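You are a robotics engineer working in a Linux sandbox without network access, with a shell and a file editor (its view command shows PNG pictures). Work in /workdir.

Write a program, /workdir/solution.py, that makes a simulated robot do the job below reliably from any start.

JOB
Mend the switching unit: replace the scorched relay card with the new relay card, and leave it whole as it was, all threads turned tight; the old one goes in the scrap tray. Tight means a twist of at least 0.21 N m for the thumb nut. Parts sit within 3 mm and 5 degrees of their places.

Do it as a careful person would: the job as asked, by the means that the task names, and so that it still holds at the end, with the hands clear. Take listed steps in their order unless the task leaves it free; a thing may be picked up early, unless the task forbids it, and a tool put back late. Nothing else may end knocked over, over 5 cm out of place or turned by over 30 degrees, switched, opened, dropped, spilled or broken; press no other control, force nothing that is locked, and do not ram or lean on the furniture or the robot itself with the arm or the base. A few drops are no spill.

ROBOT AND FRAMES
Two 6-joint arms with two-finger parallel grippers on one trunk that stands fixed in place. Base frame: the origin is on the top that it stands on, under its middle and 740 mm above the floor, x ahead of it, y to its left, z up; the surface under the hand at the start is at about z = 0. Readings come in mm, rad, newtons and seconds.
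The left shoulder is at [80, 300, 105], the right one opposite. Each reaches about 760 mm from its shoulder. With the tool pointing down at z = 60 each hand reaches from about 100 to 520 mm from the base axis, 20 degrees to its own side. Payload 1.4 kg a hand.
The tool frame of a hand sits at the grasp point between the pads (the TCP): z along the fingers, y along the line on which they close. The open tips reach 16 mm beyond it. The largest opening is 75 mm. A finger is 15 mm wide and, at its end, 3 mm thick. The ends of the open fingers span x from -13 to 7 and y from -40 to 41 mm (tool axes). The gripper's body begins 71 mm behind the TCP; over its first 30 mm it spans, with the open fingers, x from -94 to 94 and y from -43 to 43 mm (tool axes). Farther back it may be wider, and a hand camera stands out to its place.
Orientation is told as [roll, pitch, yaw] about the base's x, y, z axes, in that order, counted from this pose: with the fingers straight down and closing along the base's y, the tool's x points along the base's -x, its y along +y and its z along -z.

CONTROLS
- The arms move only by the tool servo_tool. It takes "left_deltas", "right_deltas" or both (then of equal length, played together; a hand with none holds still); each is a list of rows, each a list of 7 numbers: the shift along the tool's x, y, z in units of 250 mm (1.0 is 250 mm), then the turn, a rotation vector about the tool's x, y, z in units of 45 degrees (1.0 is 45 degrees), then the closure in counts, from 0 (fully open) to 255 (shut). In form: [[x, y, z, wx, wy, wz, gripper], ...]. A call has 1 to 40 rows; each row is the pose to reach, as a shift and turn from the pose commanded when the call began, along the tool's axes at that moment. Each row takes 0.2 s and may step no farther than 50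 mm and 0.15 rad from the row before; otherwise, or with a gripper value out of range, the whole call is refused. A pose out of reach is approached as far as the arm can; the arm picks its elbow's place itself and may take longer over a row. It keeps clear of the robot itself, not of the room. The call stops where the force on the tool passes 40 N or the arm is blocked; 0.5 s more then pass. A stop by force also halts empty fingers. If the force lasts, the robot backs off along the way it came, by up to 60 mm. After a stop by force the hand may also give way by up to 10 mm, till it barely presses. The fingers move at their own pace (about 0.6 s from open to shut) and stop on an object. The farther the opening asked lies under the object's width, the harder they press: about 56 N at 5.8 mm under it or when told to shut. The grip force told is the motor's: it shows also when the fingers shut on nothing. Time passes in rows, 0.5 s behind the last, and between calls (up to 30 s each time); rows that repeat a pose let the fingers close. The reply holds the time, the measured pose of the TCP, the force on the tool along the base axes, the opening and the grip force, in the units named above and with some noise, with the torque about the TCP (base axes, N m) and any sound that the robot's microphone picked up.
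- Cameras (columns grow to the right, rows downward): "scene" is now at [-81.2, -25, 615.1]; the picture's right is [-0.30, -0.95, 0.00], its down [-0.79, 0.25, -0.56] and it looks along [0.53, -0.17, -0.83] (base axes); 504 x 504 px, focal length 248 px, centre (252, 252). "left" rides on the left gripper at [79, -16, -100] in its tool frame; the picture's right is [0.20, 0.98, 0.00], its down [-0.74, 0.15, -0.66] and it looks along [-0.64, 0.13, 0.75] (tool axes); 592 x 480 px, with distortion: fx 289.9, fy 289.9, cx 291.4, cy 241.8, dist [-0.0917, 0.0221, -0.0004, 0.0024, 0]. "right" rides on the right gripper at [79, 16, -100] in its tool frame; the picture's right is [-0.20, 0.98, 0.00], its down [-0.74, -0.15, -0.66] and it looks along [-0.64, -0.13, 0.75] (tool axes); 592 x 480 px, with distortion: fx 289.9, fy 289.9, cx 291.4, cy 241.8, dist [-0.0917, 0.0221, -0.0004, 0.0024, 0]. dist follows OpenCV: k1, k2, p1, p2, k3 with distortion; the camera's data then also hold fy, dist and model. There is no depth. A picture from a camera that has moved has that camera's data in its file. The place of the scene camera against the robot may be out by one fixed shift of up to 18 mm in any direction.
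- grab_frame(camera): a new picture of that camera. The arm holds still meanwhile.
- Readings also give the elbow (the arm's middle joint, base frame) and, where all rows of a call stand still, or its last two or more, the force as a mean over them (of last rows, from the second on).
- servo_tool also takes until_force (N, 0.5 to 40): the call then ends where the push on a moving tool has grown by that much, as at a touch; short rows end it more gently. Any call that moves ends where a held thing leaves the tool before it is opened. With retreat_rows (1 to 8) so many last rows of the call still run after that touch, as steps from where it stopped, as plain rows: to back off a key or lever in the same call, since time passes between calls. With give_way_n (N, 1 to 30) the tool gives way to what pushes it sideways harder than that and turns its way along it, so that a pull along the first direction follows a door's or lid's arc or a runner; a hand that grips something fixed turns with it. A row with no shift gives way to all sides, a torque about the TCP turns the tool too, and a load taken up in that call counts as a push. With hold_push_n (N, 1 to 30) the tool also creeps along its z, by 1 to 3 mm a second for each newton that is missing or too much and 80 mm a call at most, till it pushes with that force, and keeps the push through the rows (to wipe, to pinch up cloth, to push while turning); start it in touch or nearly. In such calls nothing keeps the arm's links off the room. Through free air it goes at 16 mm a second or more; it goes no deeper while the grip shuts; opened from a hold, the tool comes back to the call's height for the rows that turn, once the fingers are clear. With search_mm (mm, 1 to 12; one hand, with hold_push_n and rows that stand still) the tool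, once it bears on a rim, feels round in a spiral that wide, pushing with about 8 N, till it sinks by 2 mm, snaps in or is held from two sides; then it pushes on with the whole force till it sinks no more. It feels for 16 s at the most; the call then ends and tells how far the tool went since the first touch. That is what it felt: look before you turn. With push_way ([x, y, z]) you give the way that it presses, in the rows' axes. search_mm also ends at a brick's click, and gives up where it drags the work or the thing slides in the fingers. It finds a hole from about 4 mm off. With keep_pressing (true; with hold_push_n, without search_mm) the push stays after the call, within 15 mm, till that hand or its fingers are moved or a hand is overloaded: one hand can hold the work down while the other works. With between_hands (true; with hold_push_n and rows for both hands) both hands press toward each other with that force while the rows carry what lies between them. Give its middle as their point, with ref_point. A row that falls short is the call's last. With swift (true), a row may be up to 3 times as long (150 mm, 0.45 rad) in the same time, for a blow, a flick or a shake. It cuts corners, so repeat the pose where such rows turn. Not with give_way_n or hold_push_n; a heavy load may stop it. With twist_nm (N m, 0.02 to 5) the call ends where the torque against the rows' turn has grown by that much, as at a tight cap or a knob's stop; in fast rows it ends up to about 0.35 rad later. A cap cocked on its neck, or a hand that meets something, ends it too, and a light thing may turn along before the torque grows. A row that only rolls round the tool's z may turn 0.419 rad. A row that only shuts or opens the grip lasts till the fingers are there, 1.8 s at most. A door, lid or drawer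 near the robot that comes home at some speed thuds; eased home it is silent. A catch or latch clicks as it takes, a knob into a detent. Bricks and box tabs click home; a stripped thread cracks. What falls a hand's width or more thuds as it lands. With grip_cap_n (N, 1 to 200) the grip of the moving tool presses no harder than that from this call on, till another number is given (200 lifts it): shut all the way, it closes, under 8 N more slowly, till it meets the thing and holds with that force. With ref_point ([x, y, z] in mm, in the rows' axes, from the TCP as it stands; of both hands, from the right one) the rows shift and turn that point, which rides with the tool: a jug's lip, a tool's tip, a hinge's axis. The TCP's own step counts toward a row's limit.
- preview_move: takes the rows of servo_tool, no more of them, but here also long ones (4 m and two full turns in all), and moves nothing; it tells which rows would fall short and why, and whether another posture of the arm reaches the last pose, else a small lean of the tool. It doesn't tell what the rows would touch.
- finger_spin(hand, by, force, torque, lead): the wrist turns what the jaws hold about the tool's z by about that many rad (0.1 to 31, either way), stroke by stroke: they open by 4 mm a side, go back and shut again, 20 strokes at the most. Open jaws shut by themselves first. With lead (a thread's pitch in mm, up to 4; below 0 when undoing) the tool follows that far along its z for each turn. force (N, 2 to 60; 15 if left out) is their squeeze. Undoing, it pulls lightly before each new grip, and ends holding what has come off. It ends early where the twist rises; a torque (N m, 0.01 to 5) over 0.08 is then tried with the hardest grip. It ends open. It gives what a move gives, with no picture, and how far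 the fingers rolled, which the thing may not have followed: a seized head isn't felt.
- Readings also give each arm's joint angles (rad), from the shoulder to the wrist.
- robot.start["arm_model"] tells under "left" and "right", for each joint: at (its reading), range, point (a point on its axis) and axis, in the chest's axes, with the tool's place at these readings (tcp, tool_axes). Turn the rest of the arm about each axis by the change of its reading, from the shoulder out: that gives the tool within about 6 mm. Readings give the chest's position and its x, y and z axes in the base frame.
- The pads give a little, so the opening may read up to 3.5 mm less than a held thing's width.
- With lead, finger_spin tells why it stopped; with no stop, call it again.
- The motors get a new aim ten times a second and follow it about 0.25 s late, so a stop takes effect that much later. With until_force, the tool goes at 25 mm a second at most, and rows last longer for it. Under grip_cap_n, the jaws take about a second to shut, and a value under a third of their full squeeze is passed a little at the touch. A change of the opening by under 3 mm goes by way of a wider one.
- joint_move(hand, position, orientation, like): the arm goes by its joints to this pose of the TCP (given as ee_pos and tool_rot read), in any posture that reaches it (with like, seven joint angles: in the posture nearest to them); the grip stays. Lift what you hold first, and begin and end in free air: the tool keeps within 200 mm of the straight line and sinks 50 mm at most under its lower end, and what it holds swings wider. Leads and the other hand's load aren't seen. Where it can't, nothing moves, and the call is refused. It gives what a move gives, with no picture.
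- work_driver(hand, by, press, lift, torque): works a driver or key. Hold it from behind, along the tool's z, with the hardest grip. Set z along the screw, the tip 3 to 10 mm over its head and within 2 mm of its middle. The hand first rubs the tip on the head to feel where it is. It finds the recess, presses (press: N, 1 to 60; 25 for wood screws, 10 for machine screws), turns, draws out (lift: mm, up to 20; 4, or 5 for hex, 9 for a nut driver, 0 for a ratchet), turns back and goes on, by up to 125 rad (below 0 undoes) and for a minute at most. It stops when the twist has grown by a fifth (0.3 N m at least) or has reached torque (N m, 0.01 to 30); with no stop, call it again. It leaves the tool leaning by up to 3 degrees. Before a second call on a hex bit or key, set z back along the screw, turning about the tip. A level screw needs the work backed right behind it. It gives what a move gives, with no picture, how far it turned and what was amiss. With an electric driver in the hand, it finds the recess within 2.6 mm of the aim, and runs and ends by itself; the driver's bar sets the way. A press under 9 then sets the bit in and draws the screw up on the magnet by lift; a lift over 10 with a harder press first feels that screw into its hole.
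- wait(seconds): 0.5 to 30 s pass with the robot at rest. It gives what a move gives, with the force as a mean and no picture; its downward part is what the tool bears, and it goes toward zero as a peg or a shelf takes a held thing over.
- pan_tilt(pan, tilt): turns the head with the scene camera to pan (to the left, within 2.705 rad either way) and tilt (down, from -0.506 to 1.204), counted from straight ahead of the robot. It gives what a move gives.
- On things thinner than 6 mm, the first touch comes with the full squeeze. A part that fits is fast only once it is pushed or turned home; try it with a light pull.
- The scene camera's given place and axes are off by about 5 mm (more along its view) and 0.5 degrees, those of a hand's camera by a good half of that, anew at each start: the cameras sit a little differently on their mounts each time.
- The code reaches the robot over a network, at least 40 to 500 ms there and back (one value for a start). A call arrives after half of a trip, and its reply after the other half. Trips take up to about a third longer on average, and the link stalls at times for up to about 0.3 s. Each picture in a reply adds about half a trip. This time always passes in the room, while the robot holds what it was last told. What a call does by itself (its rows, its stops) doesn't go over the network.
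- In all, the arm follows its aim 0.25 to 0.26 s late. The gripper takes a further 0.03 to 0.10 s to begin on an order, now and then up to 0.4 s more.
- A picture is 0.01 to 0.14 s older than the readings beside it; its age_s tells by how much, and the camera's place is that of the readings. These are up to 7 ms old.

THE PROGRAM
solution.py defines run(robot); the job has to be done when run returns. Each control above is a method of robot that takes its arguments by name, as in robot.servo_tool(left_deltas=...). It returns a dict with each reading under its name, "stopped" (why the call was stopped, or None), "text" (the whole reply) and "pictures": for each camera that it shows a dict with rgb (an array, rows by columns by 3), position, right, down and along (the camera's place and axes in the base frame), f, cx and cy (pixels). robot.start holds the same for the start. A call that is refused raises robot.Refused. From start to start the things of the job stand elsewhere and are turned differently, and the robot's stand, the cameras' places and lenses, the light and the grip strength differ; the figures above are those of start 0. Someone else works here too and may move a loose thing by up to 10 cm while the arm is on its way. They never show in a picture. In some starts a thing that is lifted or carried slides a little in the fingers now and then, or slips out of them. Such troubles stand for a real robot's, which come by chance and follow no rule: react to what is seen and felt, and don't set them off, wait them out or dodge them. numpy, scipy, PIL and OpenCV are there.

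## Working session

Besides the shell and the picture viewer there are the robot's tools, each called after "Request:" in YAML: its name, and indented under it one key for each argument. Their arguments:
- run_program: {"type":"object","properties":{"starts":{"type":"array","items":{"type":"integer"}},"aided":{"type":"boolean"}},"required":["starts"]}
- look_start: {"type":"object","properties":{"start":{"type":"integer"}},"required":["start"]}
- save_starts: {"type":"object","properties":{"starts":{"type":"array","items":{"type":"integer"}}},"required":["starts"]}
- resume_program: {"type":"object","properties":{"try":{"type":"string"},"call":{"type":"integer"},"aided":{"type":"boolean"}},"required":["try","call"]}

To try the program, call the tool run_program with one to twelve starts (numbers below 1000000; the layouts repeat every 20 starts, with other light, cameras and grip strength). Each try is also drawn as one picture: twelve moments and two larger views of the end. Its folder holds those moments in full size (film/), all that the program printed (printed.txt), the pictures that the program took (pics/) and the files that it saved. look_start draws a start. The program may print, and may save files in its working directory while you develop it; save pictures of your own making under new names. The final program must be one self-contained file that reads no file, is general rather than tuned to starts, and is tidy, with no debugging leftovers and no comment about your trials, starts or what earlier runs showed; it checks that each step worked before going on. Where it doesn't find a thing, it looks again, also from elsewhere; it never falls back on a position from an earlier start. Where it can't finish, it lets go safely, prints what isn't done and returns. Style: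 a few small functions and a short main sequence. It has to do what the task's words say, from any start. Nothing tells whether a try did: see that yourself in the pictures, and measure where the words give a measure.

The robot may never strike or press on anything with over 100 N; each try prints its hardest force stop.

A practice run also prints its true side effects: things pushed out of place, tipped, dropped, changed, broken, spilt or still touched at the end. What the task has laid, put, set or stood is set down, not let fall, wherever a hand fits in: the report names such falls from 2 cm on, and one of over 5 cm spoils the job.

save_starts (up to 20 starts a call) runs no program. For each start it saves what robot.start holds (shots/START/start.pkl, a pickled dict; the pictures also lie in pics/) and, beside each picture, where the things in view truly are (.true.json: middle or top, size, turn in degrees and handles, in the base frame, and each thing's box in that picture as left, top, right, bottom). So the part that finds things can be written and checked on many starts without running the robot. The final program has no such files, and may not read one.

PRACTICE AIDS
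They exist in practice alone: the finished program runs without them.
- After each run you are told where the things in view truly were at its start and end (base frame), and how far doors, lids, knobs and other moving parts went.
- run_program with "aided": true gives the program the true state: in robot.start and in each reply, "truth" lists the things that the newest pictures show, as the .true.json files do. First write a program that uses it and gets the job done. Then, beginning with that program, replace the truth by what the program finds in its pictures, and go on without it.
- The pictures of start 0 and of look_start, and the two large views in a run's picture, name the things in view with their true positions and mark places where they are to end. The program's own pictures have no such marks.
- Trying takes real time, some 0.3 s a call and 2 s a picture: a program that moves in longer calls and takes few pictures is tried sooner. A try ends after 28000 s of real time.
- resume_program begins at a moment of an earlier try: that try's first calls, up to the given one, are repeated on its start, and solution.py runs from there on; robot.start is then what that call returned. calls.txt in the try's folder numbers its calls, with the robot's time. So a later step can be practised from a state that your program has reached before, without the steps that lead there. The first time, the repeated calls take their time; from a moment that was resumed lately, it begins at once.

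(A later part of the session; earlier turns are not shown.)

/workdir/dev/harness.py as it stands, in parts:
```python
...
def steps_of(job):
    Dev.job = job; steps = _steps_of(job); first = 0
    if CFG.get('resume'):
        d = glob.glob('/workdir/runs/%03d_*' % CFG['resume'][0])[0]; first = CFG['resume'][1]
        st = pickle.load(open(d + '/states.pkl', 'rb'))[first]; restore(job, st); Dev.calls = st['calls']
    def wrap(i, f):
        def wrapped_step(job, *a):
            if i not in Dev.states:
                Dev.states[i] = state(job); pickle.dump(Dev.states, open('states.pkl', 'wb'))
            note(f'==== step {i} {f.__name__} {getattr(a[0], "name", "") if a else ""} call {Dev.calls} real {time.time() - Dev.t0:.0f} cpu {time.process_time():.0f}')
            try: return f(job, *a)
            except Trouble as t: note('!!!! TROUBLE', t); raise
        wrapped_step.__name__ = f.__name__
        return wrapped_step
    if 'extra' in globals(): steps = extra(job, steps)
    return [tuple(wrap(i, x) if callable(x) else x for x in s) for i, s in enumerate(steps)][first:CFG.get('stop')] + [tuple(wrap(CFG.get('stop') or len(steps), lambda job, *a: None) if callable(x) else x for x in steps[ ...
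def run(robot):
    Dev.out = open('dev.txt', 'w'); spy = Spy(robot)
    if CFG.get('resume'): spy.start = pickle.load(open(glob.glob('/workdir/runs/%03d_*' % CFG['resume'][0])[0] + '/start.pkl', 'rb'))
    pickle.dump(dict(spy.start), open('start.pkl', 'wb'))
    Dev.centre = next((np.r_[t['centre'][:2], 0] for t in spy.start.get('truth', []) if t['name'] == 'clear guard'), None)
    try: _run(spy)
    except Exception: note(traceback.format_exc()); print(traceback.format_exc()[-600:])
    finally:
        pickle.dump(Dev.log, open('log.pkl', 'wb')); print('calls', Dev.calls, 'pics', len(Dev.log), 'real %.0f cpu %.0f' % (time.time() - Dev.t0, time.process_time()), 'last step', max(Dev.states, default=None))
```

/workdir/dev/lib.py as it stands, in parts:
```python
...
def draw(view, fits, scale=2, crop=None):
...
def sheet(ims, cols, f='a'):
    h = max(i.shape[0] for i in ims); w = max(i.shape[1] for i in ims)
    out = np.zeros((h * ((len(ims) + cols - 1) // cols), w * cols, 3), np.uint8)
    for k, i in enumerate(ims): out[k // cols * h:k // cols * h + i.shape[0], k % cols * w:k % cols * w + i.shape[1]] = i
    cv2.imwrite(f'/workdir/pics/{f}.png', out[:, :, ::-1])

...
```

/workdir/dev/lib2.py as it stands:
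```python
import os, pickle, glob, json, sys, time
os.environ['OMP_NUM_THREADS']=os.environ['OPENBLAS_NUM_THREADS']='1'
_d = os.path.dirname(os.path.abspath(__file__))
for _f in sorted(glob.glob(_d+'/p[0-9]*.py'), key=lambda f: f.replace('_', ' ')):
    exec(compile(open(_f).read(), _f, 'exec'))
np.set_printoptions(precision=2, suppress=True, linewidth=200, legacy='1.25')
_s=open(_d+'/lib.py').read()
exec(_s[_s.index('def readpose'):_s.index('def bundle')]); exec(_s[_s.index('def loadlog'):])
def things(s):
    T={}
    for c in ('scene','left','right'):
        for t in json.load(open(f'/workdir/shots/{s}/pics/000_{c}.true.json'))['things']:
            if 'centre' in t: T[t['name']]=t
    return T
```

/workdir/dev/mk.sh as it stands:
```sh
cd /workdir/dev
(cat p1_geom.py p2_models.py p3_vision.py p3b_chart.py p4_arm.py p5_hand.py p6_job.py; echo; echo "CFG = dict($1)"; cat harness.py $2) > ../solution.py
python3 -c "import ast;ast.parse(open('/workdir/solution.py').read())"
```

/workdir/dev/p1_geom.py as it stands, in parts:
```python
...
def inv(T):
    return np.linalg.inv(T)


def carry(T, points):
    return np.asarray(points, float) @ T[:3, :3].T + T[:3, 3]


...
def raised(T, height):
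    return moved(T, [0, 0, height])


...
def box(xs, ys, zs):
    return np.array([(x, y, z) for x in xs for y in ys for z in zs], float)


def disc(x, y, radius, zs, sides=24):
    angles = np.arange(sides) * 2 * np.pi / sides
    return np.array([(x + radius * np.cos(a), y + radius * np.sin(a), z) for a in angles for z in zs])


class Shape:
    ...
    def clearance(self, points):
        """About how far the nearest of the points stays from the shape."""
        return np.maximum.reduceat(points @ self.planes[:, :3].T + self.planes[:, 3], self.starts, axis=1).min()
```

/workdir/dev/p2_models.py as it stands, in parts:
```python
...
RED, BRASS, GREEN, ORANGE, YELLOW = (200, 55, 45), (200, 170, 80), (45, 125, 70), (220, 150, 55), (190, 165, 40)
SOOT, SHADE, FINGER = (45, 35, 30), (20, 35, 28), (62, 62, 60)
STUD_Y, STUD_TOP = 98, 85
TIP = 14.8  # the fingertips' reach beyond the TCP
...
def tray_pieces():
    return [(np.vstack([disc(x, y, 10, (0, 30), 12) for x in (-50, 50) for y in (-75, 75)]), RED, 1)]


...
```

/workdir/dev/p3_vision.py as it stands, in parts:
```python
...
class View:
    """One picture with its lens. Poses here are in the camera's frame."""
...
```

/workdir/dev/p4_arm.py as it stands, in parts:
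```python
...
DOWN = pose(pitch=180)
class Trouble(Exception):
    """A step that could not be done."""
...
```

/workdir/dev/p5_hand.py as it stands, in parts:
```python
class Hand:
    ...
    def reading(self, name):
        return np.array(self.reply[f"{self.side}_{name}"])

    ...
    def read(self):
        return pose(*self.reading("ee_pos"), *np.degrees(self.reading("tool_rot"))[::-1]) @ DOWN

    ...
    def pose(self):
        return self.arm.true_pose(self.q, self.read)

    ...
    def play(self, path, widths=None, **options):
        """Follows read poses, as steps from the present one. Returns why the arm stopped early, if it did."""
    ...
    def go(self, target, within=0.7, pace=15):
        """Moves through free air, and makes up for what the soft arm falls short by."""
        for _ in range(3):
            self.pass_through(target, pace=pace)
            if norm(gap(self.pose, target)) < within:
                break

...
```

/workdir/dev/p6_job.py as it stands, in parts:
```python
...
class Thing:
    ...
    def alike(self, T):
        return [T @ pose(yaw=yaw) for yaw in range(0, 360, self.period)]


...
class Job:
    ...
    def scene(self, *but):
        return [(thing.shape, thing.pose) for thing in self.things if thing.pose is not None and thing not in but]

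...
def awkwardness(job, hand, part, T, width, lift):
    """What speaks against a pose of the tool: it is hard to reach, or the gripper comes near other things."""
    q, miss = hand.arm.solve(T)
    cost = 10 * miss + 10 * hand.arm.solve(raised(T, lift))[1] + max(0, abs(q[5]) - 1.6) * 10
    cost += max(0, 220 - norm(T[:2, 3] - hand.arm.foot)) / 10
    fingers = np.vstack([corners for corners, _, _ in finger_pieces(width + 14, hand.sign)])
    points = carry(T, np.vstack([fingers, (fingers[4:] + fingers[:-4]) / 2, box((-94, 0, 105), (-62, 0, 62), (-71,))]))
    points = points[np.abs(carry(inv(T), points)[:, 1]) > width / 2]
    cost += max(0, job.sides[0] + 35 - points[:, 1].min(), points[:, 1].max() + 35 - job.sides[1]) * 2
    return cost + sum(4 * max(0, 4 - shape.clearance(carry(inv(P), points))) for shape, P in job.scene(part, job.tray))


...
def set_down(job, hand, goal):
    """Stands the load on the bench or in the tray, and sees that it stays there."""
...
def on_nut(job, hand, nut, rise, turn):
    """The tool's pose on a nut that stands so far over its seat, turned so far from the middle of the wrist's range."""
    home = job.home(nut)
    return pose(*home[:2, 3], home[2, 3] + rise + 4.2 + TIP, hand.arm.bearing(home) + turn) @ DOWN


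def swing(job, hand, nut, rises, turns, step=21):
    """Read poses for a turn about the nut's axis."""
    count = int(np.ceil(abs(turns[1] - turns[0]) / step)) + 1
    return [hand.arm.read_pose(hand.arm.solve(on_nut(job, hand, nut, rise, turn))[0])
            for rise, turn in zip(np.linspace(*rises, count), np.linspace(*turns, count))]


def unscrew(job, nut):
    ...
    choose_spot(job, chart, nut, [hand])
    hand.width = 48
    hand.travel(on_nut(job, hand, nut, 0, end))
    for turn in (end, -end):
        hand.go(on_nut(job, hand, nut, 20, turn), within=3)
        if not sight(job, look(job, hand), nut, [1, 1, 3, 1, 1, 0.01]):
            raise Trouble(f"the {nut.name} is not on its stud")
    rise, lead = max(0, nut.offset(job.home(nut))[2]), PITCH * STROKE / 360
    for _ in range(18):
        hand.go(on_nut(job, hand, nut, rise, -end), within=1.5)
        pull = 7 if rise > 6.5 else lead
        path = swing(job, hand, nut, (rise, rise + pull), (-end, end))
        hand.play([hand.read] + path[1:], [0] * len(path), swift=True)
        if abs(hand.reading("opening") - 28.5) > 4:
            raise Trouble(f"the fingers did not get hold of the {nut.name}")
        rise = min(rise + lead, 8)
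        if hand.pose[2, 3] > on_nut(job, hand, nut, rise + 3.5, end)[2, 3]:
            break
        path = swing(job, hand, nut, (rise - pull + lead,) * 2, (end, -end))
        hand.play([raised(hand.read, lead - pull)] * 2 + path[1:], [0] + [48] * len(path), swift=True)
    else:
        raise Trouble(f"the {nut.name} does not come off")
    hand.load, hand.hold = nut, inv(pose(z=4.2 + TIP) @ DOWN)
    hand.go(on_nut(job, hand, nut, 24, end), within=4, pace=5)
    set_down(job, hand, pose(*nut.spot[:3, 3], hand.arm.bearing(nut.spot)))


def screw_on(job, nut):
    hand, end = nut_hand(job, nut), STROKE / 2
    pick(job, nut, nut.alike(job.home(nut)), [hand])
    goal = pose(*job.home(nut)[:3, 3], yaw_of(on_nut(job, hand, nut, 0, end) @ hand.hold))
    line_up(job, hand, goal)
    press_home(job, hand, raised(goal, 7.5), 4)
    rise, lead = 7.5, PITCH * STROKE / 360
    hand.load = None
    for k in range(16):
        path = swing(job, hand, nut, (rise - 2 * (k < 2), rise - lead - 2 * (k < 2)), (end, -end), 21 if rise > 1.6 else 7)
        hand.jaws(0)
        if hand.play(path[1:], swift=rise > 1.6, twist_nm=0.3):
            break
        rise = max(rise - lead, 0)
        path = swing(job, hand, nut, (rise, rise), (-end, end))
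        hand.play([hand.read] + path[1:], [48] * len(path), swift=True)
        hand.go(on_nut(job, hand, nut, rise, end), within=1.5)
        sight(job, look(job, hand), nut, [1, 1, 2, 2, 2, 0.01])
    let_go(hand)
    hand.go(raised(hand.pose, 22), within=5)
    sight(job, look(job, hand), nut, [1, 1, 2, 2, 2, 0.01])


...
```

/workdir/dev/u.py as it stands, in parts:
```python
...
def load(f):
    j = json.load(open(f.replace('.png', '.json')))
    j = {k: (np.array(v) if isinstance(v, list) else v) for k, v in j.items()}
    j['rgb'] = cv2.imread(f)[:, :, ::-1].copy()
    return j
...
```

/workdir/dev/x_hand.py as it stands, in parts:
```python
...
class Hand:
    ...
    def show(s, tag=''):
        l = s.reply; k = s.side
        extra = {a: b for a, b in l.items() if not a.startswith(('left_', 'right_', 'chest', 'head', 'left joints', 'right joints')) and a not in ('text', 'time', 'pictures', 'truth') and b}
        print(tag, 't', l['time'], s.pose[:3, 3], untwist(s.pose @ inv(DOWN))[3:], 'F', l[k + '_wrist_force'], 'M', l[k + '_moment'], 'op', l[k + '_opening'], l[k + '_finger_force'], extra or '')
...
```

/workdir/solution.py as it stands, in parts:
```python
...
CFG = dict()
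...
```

View /workdir/start0/pics/000_scene.png

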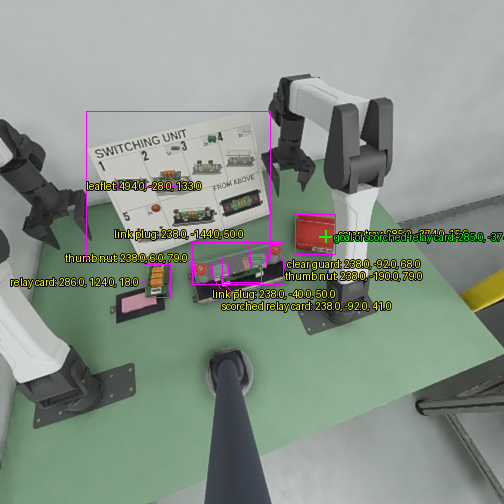

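View /workdir/runs/010_start4/film.png

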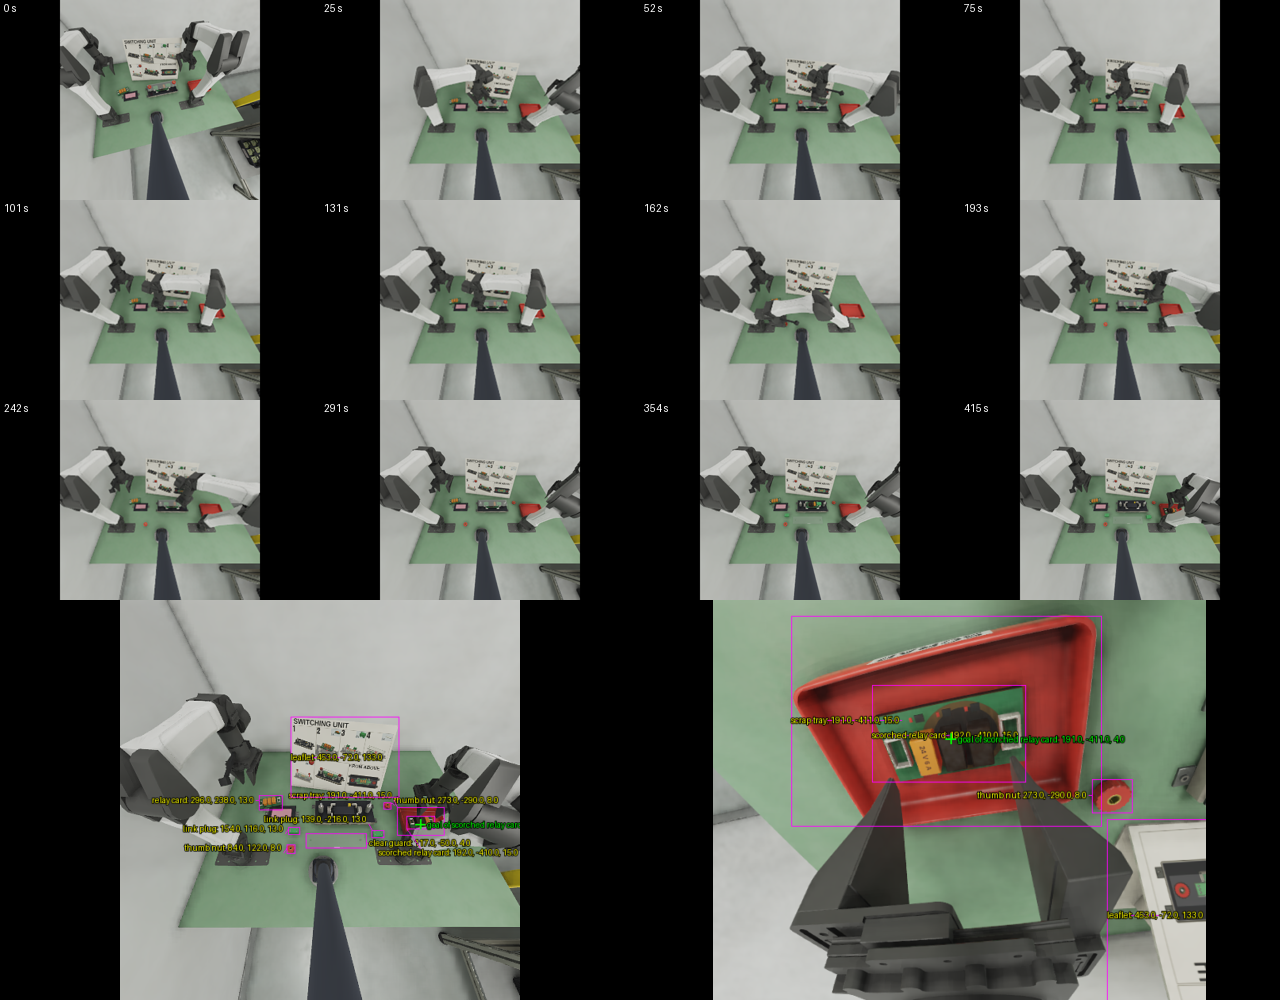

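```bash
cd /workdir/dev; cat > t16.py <<'E'
from lib2 import *
L = pickle.load(open('/workdir/runs/010_start4/log.pkl','rb'))
for i,e in enumerate(L):
    t=[t for t in e['truth'] if t['name']=='leaflet']
    print(i,e['tag'],e['side'],t and {k:v for k,v in t[0].items() if k in('centre','yaw','tilt','size')})
print(L[-1]['state']['things']['leaflet'], L[-1]['state']['things']['switching unit'])
E
python3 t16.py; sed -n '/def readpose/,/def bundle/p' lib.py
```

```text
0 survey<find_things scene {'centre': [448.0, -72.0, 133.0], 'size': [420.0, 193.0, 265.0], 'yaw': -100.0, 'tilt': 0}
1 look<get_bearings left {'centre': [448.0, -72.0, 133.0], 'size': [420.0, 193.0, 265.0], 'yaw': -100.0, 'tilt': 0}
2 look<get_bearings left {'centre': [448.0, -72.0, 133.0], 'size': [420.0, 193.0, 265.0], 'yaw': -100.0, 'tilt': 0}
3 look<get_bearings left {'centre': [448.0, -72.0, 133.0], 'size': [420.0, 193.0, 265.0], 'yaw': -100.0, 'tilt': 0}
4 look<get_bearings right {'centre': [448.0, -72.0, 133.0], 'size': [420.0, 193.0, 265.0], 'yaw': -100.0, 'tilt': 0}
5 look<get_bearings right {'centre': [448.0, -72.0, 133.0], 'size': [420.0, 193.0, 265.0], 'yaw': -100.0, 'tilt': 0}
6 look<get_bearings right {'centre': [448.0, -72.0, 133.0], 'size': [420.0, 193.0, 265.0], 'yaw': -100.0, 'tilt': 0}
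7 survey<unscrew scene {'centre': [448.0, -72.0, 133.0], 'size': [420.0, 193.0, 265.0], 'yaw': -100.0, 'tilt': 0}
8 look<unscrew right {'centre': [448.0, -72.0, 133.0], 'size': [420.0, 193.0, 265.0], 'yaw': -100.0, 'tilt': 0}
9 look<unscrew right {'centre': [448.0, -72.0, 133.0], 'size': [420.0, 193.0, 265.0], 'yaw': -100.0, 'tilt': 0}
10 look<set_down<unscrew right {'centre': [448.0, -72.0, 133.0], 'size': [420.0, 193.0, 265.0], 'yaw': -100.0, 'tilt': 0}
11 look<set_down<unscrew right {'centre': [448.0, -72.0, 133.0], 'size': [420.0, 193.0, 265.0], 'yaw': -100.0, 'tilt': 0}
12 survey<unscrew scene {'centre': [448.0, -72.0, 133.0], 'size': [420.0, 193.0, 265.0], 'yaw': -100.0, 'tilt': 0}
13 look<unscrew right {'centre': [448.0, -72.0, 133.0], 'size': [420.0, 193.0, 265.0], 'yaw': -100.0, 'tilt': 0}
14 look<unscrew right {'centre': [448.0, -72.0, 133.0], 'size': [420.0, 193.0, 265.0], 'yaw': -100.0, 'tilt': 0}
15 look<set_down<unscrew right {'centre': [448.0, -72.0, 133.0], 'size': [420.0, 193.0, 265.0], 'yaw': -100.0, 'tilt': 0}
16 look<set_down<unscrew right {'centre': [453.0, -72.0, 133.0], 'size': [420.0, 193.0, 265.0], 'yaw': -99.0, 'tilt': 0}
17 survey<lay_aside scene {'centre': [453.0, -72.0, 133.0], 'size': [420.0, 193.0, 265.0], 'yaw': -99.0, 'tilt': 0}
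18 look<pick<lay_aside right {'centre': [453.0, -72.0, 133.0], 'size': [420.0, 193.0, 265.0], 'yaw': -99.0, 'tilt': 0}
19 look<pick<lay_aside right {'centre': [453.0, -72.0, 133.0], 'size': [420.0, 193.0, 265.0], 'yaw': -99.0, 'tilt': 0}
20 look<set_down<lay_aside right {'centre': [453.0, -72.0, 133.0], 'size': [420.0, 193.0, 265.0], 'yaw': -99.0, 'tilt': 0}
21 look<set_down<lay_aside right {'centre': [453.0, -72.0, 133.0], 'size': [420.0, 193.0, 265.0], 'yaw': -99.0, 'tilt': 0}
22 survey<lay_aside scene {'centre': [453.0, -72.0, 133.0], 'size': [420.0, 193.0, 265.0], 'yaw': -99.0, 'tilt': 0}
23 look<pick<lay_aside right {'centre': [453.0, -72.0, 133.0], 'size': [420.0, 193.0, 265.0], 'yaw': -99.0, 'tilt': 0}
24 look<pick<lay_aside right {'centre': [453.0, -72.0, 133.0], 'size': [420.0, 193.0, 265.0], 'yaw': -99.0, 'tilt': 0}
25 look<set_down<lay_aside right {'centre': [453.0, -72.0, 133.0], 'size': [420.0, 193.0, 265.0], 'yaw': -99.0, 'tilt': 0}
26 look<set_down<lay_aside right {'centre': [453.0, -72.0, 133.0], 'size': [420.0, 193.0, 265.0], 'yaw': -99.0, 'tilt': 0}
27 survey<lay_aside scene {'centre': [453.0, -72.0, 133.0], 'size': [420.0, 193.0, 265.0], 'yaw': -99.0, 'tilt': 0}
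28 look<pick<lay_aside left {'centre': [453.0, -72.0, 133.0], 'size': [420.0, 193.0, 265.0], 'yaw': -99.0, 'tilt': 0}
29 look<pick<lay_aside left {'centre': [453.0, -72.0, 133.0], 'size': [420.0, 193.0, 265.0], 'yaw': -99.0, 'tilt': 0}
30 look<set_down<lay_aside left {'centre': [453.0, -72.0, 133.0], 'size': [420.0, 193.0, 265.0], 'yaw': -99.0, 'tilt': 0}
31 look<set_down<lay_aside left {'centre': [453.0, -72.0, 133.0], 'size': [420.0, 193.0, 265.0], 'yaw': -99.0, 'tilt': 0}
32 survey<scrap scene {'centre': [453.0, -72.0, 133.0], 'size': [420.0, 193.0, 265.0], 'yaw': -99.0, 'tilt': 0}
33 look<pick<scrap right {'centre': [453.0, -72.0, 133.0], 'size': [420.0, 193.0, 265.0], 'yaw': -99.0, 'tilt': 0}
34 look<pick<scrap right {'centre': [453.0, -72.0, 133.0], 'size': [420.0, 193.0, 265.0], 'yaw': -99.0, 'tilt': 0}
35 look<scrap right {'centre': [453.0, -72.0, 133.0], 'size': [420.0, 193.0, 265.0], 'yaw': -99.0, 'tilt': 0}
36 look<set_down<scrap right {'centre': [453.0, -72.0, 133.0], 'size': [420.0, 193.0, 265.0], 'yaw': -99.0, 'tilt': 0}
37 look<set_down<scrap right {'centre': [453.0, -72.0, 133.0], 'size': [420.0, 193.0, 265.0], 'yaw': -99.0, 'tilt': 0}
{'pose': array([[  0.99,   0.17,  -0.  , 362.14],
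       [ -0.17,   0.99,   0.  , -66.33],
       [  0.  ,   0.  ,   1.  ,   0.  ],
       [  0.  ,   0.  ,   0.  ,   1.  ]])} {'pose': array([[   1.  ,   -0.  ,    0.  ,  245.99],
       [   0.  ,    1.  ,    0.  , -102.04],
       [  -0.  ,   -0.  ,    1.  ,    0.  ],
       [   0.  ,    0.  ,    0.  ,    1.  ]])}
def readpose(l, side): 
    r = np.degrees(l[side + '_tool_rot']); return pose(*l[side + '_ee_pos'], r[2], r[1], r[0]) @ DOWN
def placed(pieces, T): return [(carry(T, c), k, w) for c, k, w in pieces]
def draw(view, fits, scale=2, crop=None):
    im = cv2.resize(view.rgb, None, fx=scale, fy=scale, interpolation=cv2.INTER_CUBIC)
    for f in fits:
        if not hasattr(f, 'debug'): continue
        _, pix, nrm, off, found, w = f.debug
        for p, o, ok in zip(pix, off, found):
            c = (0, 255, 255) if ok and abs(o) < 1 else (255, 0, 255)
            cv2.circle(im, tuple(np.rint(((p + .5) * scale - .5) * 16).astype(int)), 16, c, -1, cv2.LINE_AA, 4)
    if crop: im = im[int(crop[1]*scale):int(crop[3]*scale), int(crop[0]*scale):int(crop[2]*scale)]
    return np.ascontiguousarray(im)
def sheet(ims, cols, f='a'):
    h = max(i.shape[0] for i in ims); w = max(i.shape[1] for i in ims)
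    out = np.zeros((h * ((len(ims) + cols - 1) // cols), w * cols, 3), np.uint8)
    for k, i in enumerate(ims): out[k // cols * h:k // cols * h + i.shape[0], k % cols * w:k % cols * w + i.shape[1]] = i
    cv2.imwrite(f'/workdir/pics/{f}.png', out[:, :, ::-1])

def bundle(items, build, names, P, prior_sd=2.0):
```

```bash
cd /workdir/dev; cat >> lib2.py <<'E'

def rundir(run, start=None): return glob.glob(f'/workdir/runs/{run:03d}_start{"*" if start is None else start}')[0]
def loadlog(run, start=None):
    L = pickle.load(open(rundir(run, start) + '/log.pkl', 'rb'))
    for e in L: e['pic']['rgb'] = cv2.imdecode(e['pic']['rgb'], 1)
    return L
class Dbg:
    def __init__(s, d): s.debug = d
E
cat > show.py <<'E'
from lib2 import *
# show.py run start idx... [s=scale] [nofit]
a=sys.argv[1:]; L=loadlog(int(a[0]),int(a[1])); sc=float(next((x[2:] for x in a if x.startswith('s=')),1))
crop=next(([int(v) for v in x[2:].split(',')] for x in a if x.startswith('c=')),None)
idx=[int(x) for x in a[2:] if x.lstrip('-').isdigit()]
ims=[draw(View(L[i]['pic']),[] if 'nofit' in a else [Dbg(d) for d in L[i]['fits']],sc,crop) for i in idx]
for im,i in zip(ims,idx): cv2.putText(im,str(i),(5,18),0,0.6,(255,255,0),2)
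sheet(ims,min(len(ims),int(next((x[2:] for x in a if x.startswith('n=')),2))))
E
python3 show.py 10 4 15 16 nofit
```

```text
(no output)
```

View /workdir/pics/a.png

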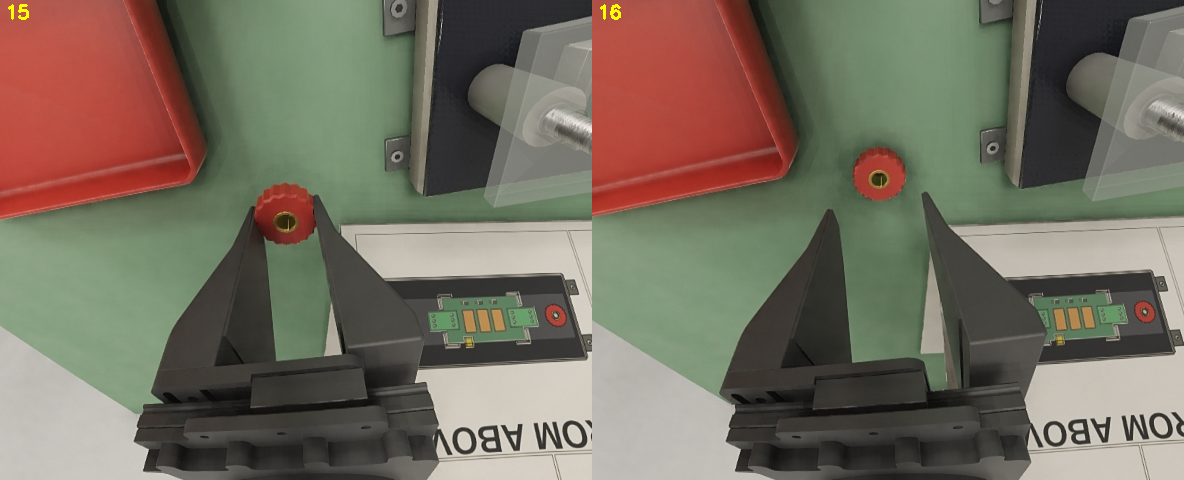

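```bash
cd /workdir; tail -42 runs/010_start7/dev.txt | cut -c1-200 | head -26; for s in 2 12 4; do grep -B4 "travel 2\|travel 3" runs/010_start$s/dev.txt | grep -A2 "unscrew 11" | cut -c1-150; done
```

```text
48 t111 L unscrew 12 [ 340.3  193.7   94.9    0.4   -0.2 -125.3] F [4.6, -2.2, 1.4] Mz 0.06 op 47.9  
49 t112 L go 1 [ 340.5  193.5   95.2    0.2    0.  -125.6] F [-1.3, 1.4, -1.2] Mz -0.03 op 47.9  
50 t115 L unscrew 11 [341.6 194.6  98.   -0.3   0.   83.5] F [6.3, -2.2, 4.4] Mz -0.1 op 28.5  
51 t118 L unscrew 12 [ 340.9  193.5   91.9   -0.6   -0.2 -124.9] F [-2.3, 1.2, -2.1] Mz 0.1 op 47.6  
52 t119 L go 1 [ 341.8  193.2   94.5    0.1   -0.2 -125.6] F [1.3, -1.4, -0.5] Mz 0.02 op 47.6  
53 t122 L unscrew 11 [341.9 194.8  97.7  -0.3  -0.5  83.9] F [8.4, -2.9, 2.7] Mz -0.09 op 28.3  
54 t125 L unscrew 12 [ 339.6  194.8   96.3    0.1   -0.5 -125.2] F [2.7, -0.8, 0.9] Mz 0.1 op 48.0  
55 t126 L go 1 [ 340.2  194.9   96.5    0.1   -0.1 -125.4] F [-0.7, 0.2, -0.2] Mz -0.01 op 48.0  
56 t129 L unscrew 11 [341.6 193.4  99.    0.   -0.4  83.9] F [6.2, -1.9, 3.3] Mz -0.13 op 26.9  
57 t132 L unscrew 12 [ 341.4  193.    93.3   -0.4   -0.1 -125.4] F [2.5, -1.0, -0.7] Mz 0.06 op 48.1  
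58 t133 L go 1 [ 340.4  194.5   95.1    0.2   -0.1 -125.6] F [4.3, -3.7, 0.6] Mz 0.1 op 48.1  
59 t134 L go 1 [ 339.8  194.4   95.9   -0.    -0.1 -125.7] F [-0.3, -0.8, -1.1] Mz 0.02 op 48.1  
60 t135 L go 1 [ 342.2  193.    99.     0.5    0.  -125.8] F [-0.7, 0.7, -0.5] Mz 0.03 op 48.1  
61 t138 L unscrew 11 [341.7 194.1 101.9  -0.2  -0.2  83.9] F [5.0, -2.5, 2.2] Mz -0.12 op 28.7  
62 t139 L go 3 [339.8 193.5 102.2   0.4  -0.4  84. ] F [-4.9, 0.3, -10.0] Mz -0.07 op 28.7  
63 t140 L go 3 [340.3 194.7 102.8   1.2  -0.4  84.1] F [-6.8, -2.4, -17.2] Mz 0.03 op 28.7  
64 t142 L go 3 [340.5 194.6 103.7   2.1  -0.5  84.3] F [-1.8, -5.7, -22.3] Mz -0.03 op 28.7  
65 t142 L travel 18 [342.4 194.4 102.6   3.   -0.9  83.9] F [4.9, -0.3, 3.5] Mz -0.02 op 28.8  stopped in row 2 (left hand): the force on the tool passed its limit at 42 N (the readings are from after
!!!! TROUBLE the left hand was stopped in row 2 (left hand): the force on the tool passed its limit at 42 N (the readings are from after the stop); the commanded pose is now the measured one
Traceback (most recent call last):
  File "solution.py", line 1103, in run
    try: _run(spy)
         ~~~~^^^^^
  File "solution.py", line 1029, in run
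    step(job, *what)
    ~~~~^^^^^^^^^^^^
69 t167 L unscrew 11 [336.2  64.5 103.8   0.2  -0.3  63.7] F [8.1, -4.4, 3.0] Mz -0.06 op 28.5  
70 t169 L go 3 [336.9  65.6 113.6   0.1  -0.1  65. ] F [-1.8, 1.3, -2.1] Mz -0.03 op 28.5  
71 t174 L travel 20 [221.4 133.  124.5  -0.3   0.2 -45.4] F [-3.3, 2.1, -3.4] Mz 0.01 op 28.5  
126 t272 R unscrew 11 [ 246.7 -198.4  103.3   -0.2   -0.7  132.6] F [1.6, 2.8, 1.4] Mz -0.06 op 27.1  
127 t273 R go 3 [ 246.4 -201.3  114.4    0.5    0.2  133.3] F [-0.4, -0.4, -1.2] Mz 0.02 op 27.1  
128 t279 R travel 24 [ 282.2 -299.9  125.9   -0.3   -0.3    0.6] F [-0.2, 1.5, -0.6] Mz 0.03 op 27.1  
```

```bash
cd /workdir/dev; python3 - <<'E'
import re
def sub(f,a,b):
    s=open(f).read(); assert s.count(a)==1,(f,a,s.count(a)); open(f,'w').write(s.replace(a,b))
sub('p2_models.py','''    return [(np.vstack([disc(x, y, 10, (0, 30), 12) for x in (-50, 50) for y in (-75, 75)]), RED, 1)]
''','''    rim = [(58, 78), (53, 83), (-53, 83), (-58, 78), (-58, -78), (-53, -83), (53, -83), (58, -78)]
    posts = [box((x - 2, x + 2), (y - 2, y + 2), (0, 30)) for x, y in rim]
    walls = [(np.vstack([posts[k - 1], posts[k]]), RED, 1) for k in range(len(rim))]
    return walls + [(np.vstack(posts).clip(max=(99, 99, TRAY_FLOOR)), RED, 0)]
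''')
sub('p2_models.py','STUD_Y, STUD_TOP = 98, 85','STUD_Y, STUD_TOP, TRAY_FLOOR = 98, 85, 4')
sub('p6_job.py','''    return cost + sum(4 * max(0, 4 - shape.clearance(carry(inv(P), points))) for shape, P in job.scene(part, job.tray))
''','''    cost += max(0, 20 - job.leaflet.shape.clearance(carry(inv(job.leaflet.pose), points)))
    return cost + sum(4 * max(0, 4 - shape.clearance(carry(inv(P), points))) for shape, P in job.scene(part))
''')
a=open('p6_job.py').read()
i=a.index('    for _ in range(18):'); j=a.index('def screw_on')
a=a[:i]+'''    for _ in range(18):
        hand.go(on_nut(job, hand, nut, rise, -end), within=1.5)
        path = swing(job, hand, nut, (rise, rise + lead), (-end, end))
        hand.play([hand.read] + path[1:], [0] * len(path), swift=True)
        if abs(hand.reading("opening") - 28.5) > 4:
            raise Trouble(f"the fingers did not get hold of the {nut.name}")
        rise, pull, before = min(rise + lead, 8), 0, hand.pose[2, 3]
        if rise > 7.5:
            hand.play([raised(hand.read, height) for height in (5, 10, 15)])
            pull = 15 - (hand.pose[2, 3] - before)
            if pull < 7:
                break
        path = swing(job, hand, nut, (rise - pull,) * 2, (end, -end))
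        hand.play([raised(hand.read, -pull)] * 2 + path[1:], [0] + [48] * len(path), swift=True)
    else:
        raise Trouble(f"the {nut.name} does not come off")
    hand.load, hand.hold = nut, inv(pose(z=4.2 + TIP) @ DOWN)
    hand.go(on_nut(job, hand, nut, 28, end), within=4, pace=5)
    set_down(job, hand, min(nut.alike(nut.spot), key=lambda T: awkwardness(job, hand, nut, T @ inv(hand.hold), 28.5, 100)))


'''+a[j:]
open('p6_job.py','w').write(a)
sub('harness.py',"""d = glob.glob('/workdir/runs/%03d_*' % CFG['resume'][0])[0]; first = CFG['resume'][1]""","""d = '/workdir/runs/%03d_start%d' % CFG['resume'][:2]; first = CFG['resume'][2]""")
sub('harness.py',"""glob.glob('/workdir/runs/%03d_*' % CFG['resume'][0])[0] + '/start.pkl'""","""'/workdir/runs/%03d_start%d/start.pkl' % CFG['resume'][:2]""")
E
cat > sub.py <<'E'
def sub(f,a,b):
    f='/workdir/dev/'+f; s=open(f).read(); assert s.count(a)==1,(f,a,s.count(a)); open(f,'w').write(s.replace(a,b))
def between(f,a,b,new):
    f='/workdir/dev/'+f; s=open(f).read(); i=s.index(a); j=s.index(b,i) if b else len(s); open(f,'w').write(s[:i]+new+s[j:])
E
sh mk.sh ""
```

```text
(no output)
```

Request:
run_program:
  starts: [4,7,2,12]
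  aided: true

```text
start 4: the program ran to its end; ended at 831 s after 512 calls; force stops 0; side effects: none; picture: runs/011_start4/film.png
truly, at the start (base frame, mm): relay card middle [296.0, 238.0, 13.0], turned 103.0 degrees; clear guard middle [238.0, -92.0, 68.0], turned -90.0 degrees; link plug middle [238.0, -40.0, 50.0], turned -90.0 degrees; thumb nut middle [238.0, 6.0, 79.0], turned -90.0 degrees; link plug middle [238.0, -144.0, 50.0], turned -90.0 degrees; thumb nut middle [238.0, -190.0, 79.0], turned -90.0 degrees; scorched relay card middle [238.0, -92.0, 41.0], turned -90.0 degrees; scrap tray top [191.0, -411.0, 4.0], turned -92.0 degrees; scrap tray middle [191.0, -411.0, 15.0], turned -92.0 degrees; leaflet middle [448.0, -72.0, 133.0], turned -100.0 degrees
truly, at the end (base frame, mm): relay card middle [238.0, -92.0, 41.0], turned -90.0 degrees; clear guard middle [238.0, -92.0, 68.0], turned -90.0 degrees; link plug middle [238.0, -40.0, 50.0], turned -90.0 degrees; thumb nut middle [238.0, 6.0, 79.0], turned 45.0 degrees; link plug middle [238.0, -144.0, 50.0], turned -89.0 degrees; thumb nut middle [238.0, -190.0, 79.0], turned 72.0 degrees; scorched relay card middle [191.0, -411.0, 15.0], turned -92.0 degrees; scrap tray top [191.0, -411.0, 4.0], turned -92.0 degrees; leaflet middle [448.0, -72.0, 133.0], turned -100.0 degrees; scrap tray middle [191.0, -411.0, 15.0], turned -92.0 degrees
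calls 512 pics 100 real 492 cpu 52 last step 15

start 7: the program ran to its end; ended at 516 s after 316 calls; force stops 0; side effects: none; picture: runs/011_start7/film.png
truly, at the start (base frame, mm): relay card middle [299.0, 432.0, 17.0], turned -144.0 degrees; clear guard middle [338.0, 108.0, 68.0], turned -90.0 degrees; link plug middle [338.0, 160.0, 50.0], turned -90.0 degrees; thumb nut middle [338.0, 206.0, 79.0], turned -90.0 degrees; link plug middle [338.0, 56.0, 50.0], turned -90.0 degrees; thumb nut middle [338.0, 10.0, 79.0], turned -90.0 degrees; scorched relay card middle [338.0, 108.0, 41.0], turned -90.0 degrees; scrap tray top [332.0, -217.0, 4.0], turned -97.0 degrees; scrap tray middle [332.0, -217.0, 15.0], turned -97.0 degrees; leaflet middle [545.0, 100.0, 133.0], turned -85.0 degrees
truly, at the end (base frame, mm): relay card middle [338.0, 108.0, 41.0], turned -90.0 degrees; clear guard middle [217.0, 108.0, 4.0], turned -90.0 degrees; link plug middle [338.0, 160.0, 50.0], turned -90.0 degrees; thumb nut middle [230.0, 278.0, 8.0], turned 37.0 degrees; link plug middle [338.0, 56.0, 50.0], turned -89.0 degrees; thumb nut middle [228.0, -60.0, 8.0], turned -64.0 degrees; scorched relay card middle [333.0, -217.0, 15.0], turned -97.0 degrees; scrap tray top [332.0, -217.0, 4.0], turned -97.0 degrees; scrap tray middle [332.0, -217.0, 15.0], turned -97.0 degrees; leaflet middle [545.0, 100.0, 133.0], turned -85.0 degrees
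Traceback (most recent call last):
  File "solution.py", line 1109, in run
    try: _run(spy)
         ~~~~^^^^^
  File "solution.py", line 1035, in run
    step(job, *what)
    ~~~~^^^^^^^^^^^^
  File "solution.py", line 1098, in wrapped_step
    try: return f(job, *a)
                ~^^^^^^^^^
  File "solution.py", line 942, in put_in
    raise Trouble(f"the {part.name} does not sit in its place")
<run_path>.Trouble: the right link plug does not sit in its place

calls 316 pics 60 real 300 cpu 37 last step 11

start 2: the program ran to its end; ended at 820 s after 492 calls; force stops 0; side effects: none; picture: runs/011_start2/film.png
truly, at the start (base frame, mm): relay card middle [426.0, 234.0, 11.0], turned 112.0 degrees; clear guard middle [338.0, 58.0, 68.0], turned -90.0 degrees; link plug middle [338.0, 110.0, 50.0], turned -90.0 degrees; thumb nut middle [338.0, 156.0, 79.0], turned -90.0 degrees; link plug middle [338.0, 6.0, 50.0], turned -90.0 degrees; thumb nut middle [338.0, -40.0, 79.0], turned -90.0 degrees; scorched relay card middle [338.0, 58.0, 41.0], turned -90.0 degrees; scrap tray top [223.0, -201.0, 4.0], turned -72.0 degrees; scrap tray middle [223.0, -201.0, 15.0], turned -72.0 degrees; leaflet middle [618.0, 71.0, 133.0], turned -89.0 degrees
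truly, at the end (base frame, mm): relay card middle [338.0, 58.0, 41.0], turned -90.0 degrees; clear guard middle [338.0, 58.0, 68.0], turned -90.0 degrees; link plug middle [338.0, 110.0, 50.0], turned -90.0 degrees; thumb nut middle [338.0, 156.0, 79.0], turned -81.0 degrees; link plug middle [338.0, 6.0, 50.0], turned -90.0 degrees; thumb nut middle [338.0, -40.0, 79.0], turned 42.0 degrees; scorched relay card middle [223.0, -202.0, 15.0], turned -72.0 degrees; scrap tray top [223.0, -201.0, 4.0], turned -72.0 degrees; scrap tray middle [223.0, -201.0, 15.0], turned -72.0 degrees; leaflet middle [618.0, 71.0, 133.0], turned -89.0 degrees
calls 492 pics 99 real 467 cpu 48 last step 15

start 12: the program ran to its end; ended at 493 s after 241 calls; force stops 0; side effects: su card is still touched; picture: runs/011_start12/film.png
truly, at the start (base frame, mm): relay card middle [330.0, 309.0, 17.0], turned 151.0 degrees; clear guard middle [338.0, -42.0, 68.0], turned -90.0 degrees; link plug middle [338.0, 10.0, 50.0], turned -90.0 degrees; thumb nut middle [338.0, 56.0, 79.0], turned -90.0 degrees; link plug middle [338.0, -94.0, 50.0], turned -90.0 degrees; thumb nut middle [338.0, -140.0, 79.0], turned -90.0 degrees; scorched relay card middle [338.0, -42.0, 41.0], turned -90.0 degrees; scrap tray top [259.0, -326.0, 4.0], turned -73.0 degrees; scrap tray middle [259.0, -326.0, 15.0], turned -73.0 degrees; leaflet middle [574.0, -87.0, 133.0], turned -87.0 degrees
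truly, at the end (base frame, mm): relay card middle [329.0, 310.0, 17.0], turned 152.0 degrees; clear guard middle [234.0, -69.0, 4.0], turned -90.0 degrees; link plug middle [164.0, 14.0, 13.0], turned -91.0 degrees; thumb nut middle [223.0, 123.0, 8.0], turned -130.0 degrees; link plug middle [161.0, -78.0, 13.0], turned -90.0 degrees; thumb nut middle [153.0, -144.0, 8.0], turned 65.0 degrees; scorched relay card middle [258.0, -325.0, 15.0], turned 107.0 degrees; scrap tray top [259.0, -326.0, 4.0], turned -73.0 degrees; scrap tray middle [259.0, -326.0, 15.0], turned -73.0 degrees
  ~~~~^^^^^^^^^^^^
  File "solution.py", line 1098, in wrapped_step
    try: return f(job, *a)
                ~^^^^^^^^^
  File "solution.py", line 936, in put_in
    hand, goal = pick(job, part, part.alike(job.home(part)), job.hands)
                 ~~~~^^^^^^^^^^^^^^^^^^^^^^^^^^^^^^^^^^^^^^^^^^^^^^^^^^
  File "solution.py", line 851, in pick
    take_hold(hand, part, width)
    ~~~~~~~~~^^^^^^^^^^^^^^^^^^^
  File "solution.py", line 858, in take_hold
    raise Trouble(f"the fingers did not get hold of the {part.name}")
<run_path>.Trouble: the fingers did not get hold of the new relay card

calls 241 pics 40 real 253 cpu 30 last step 9
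```

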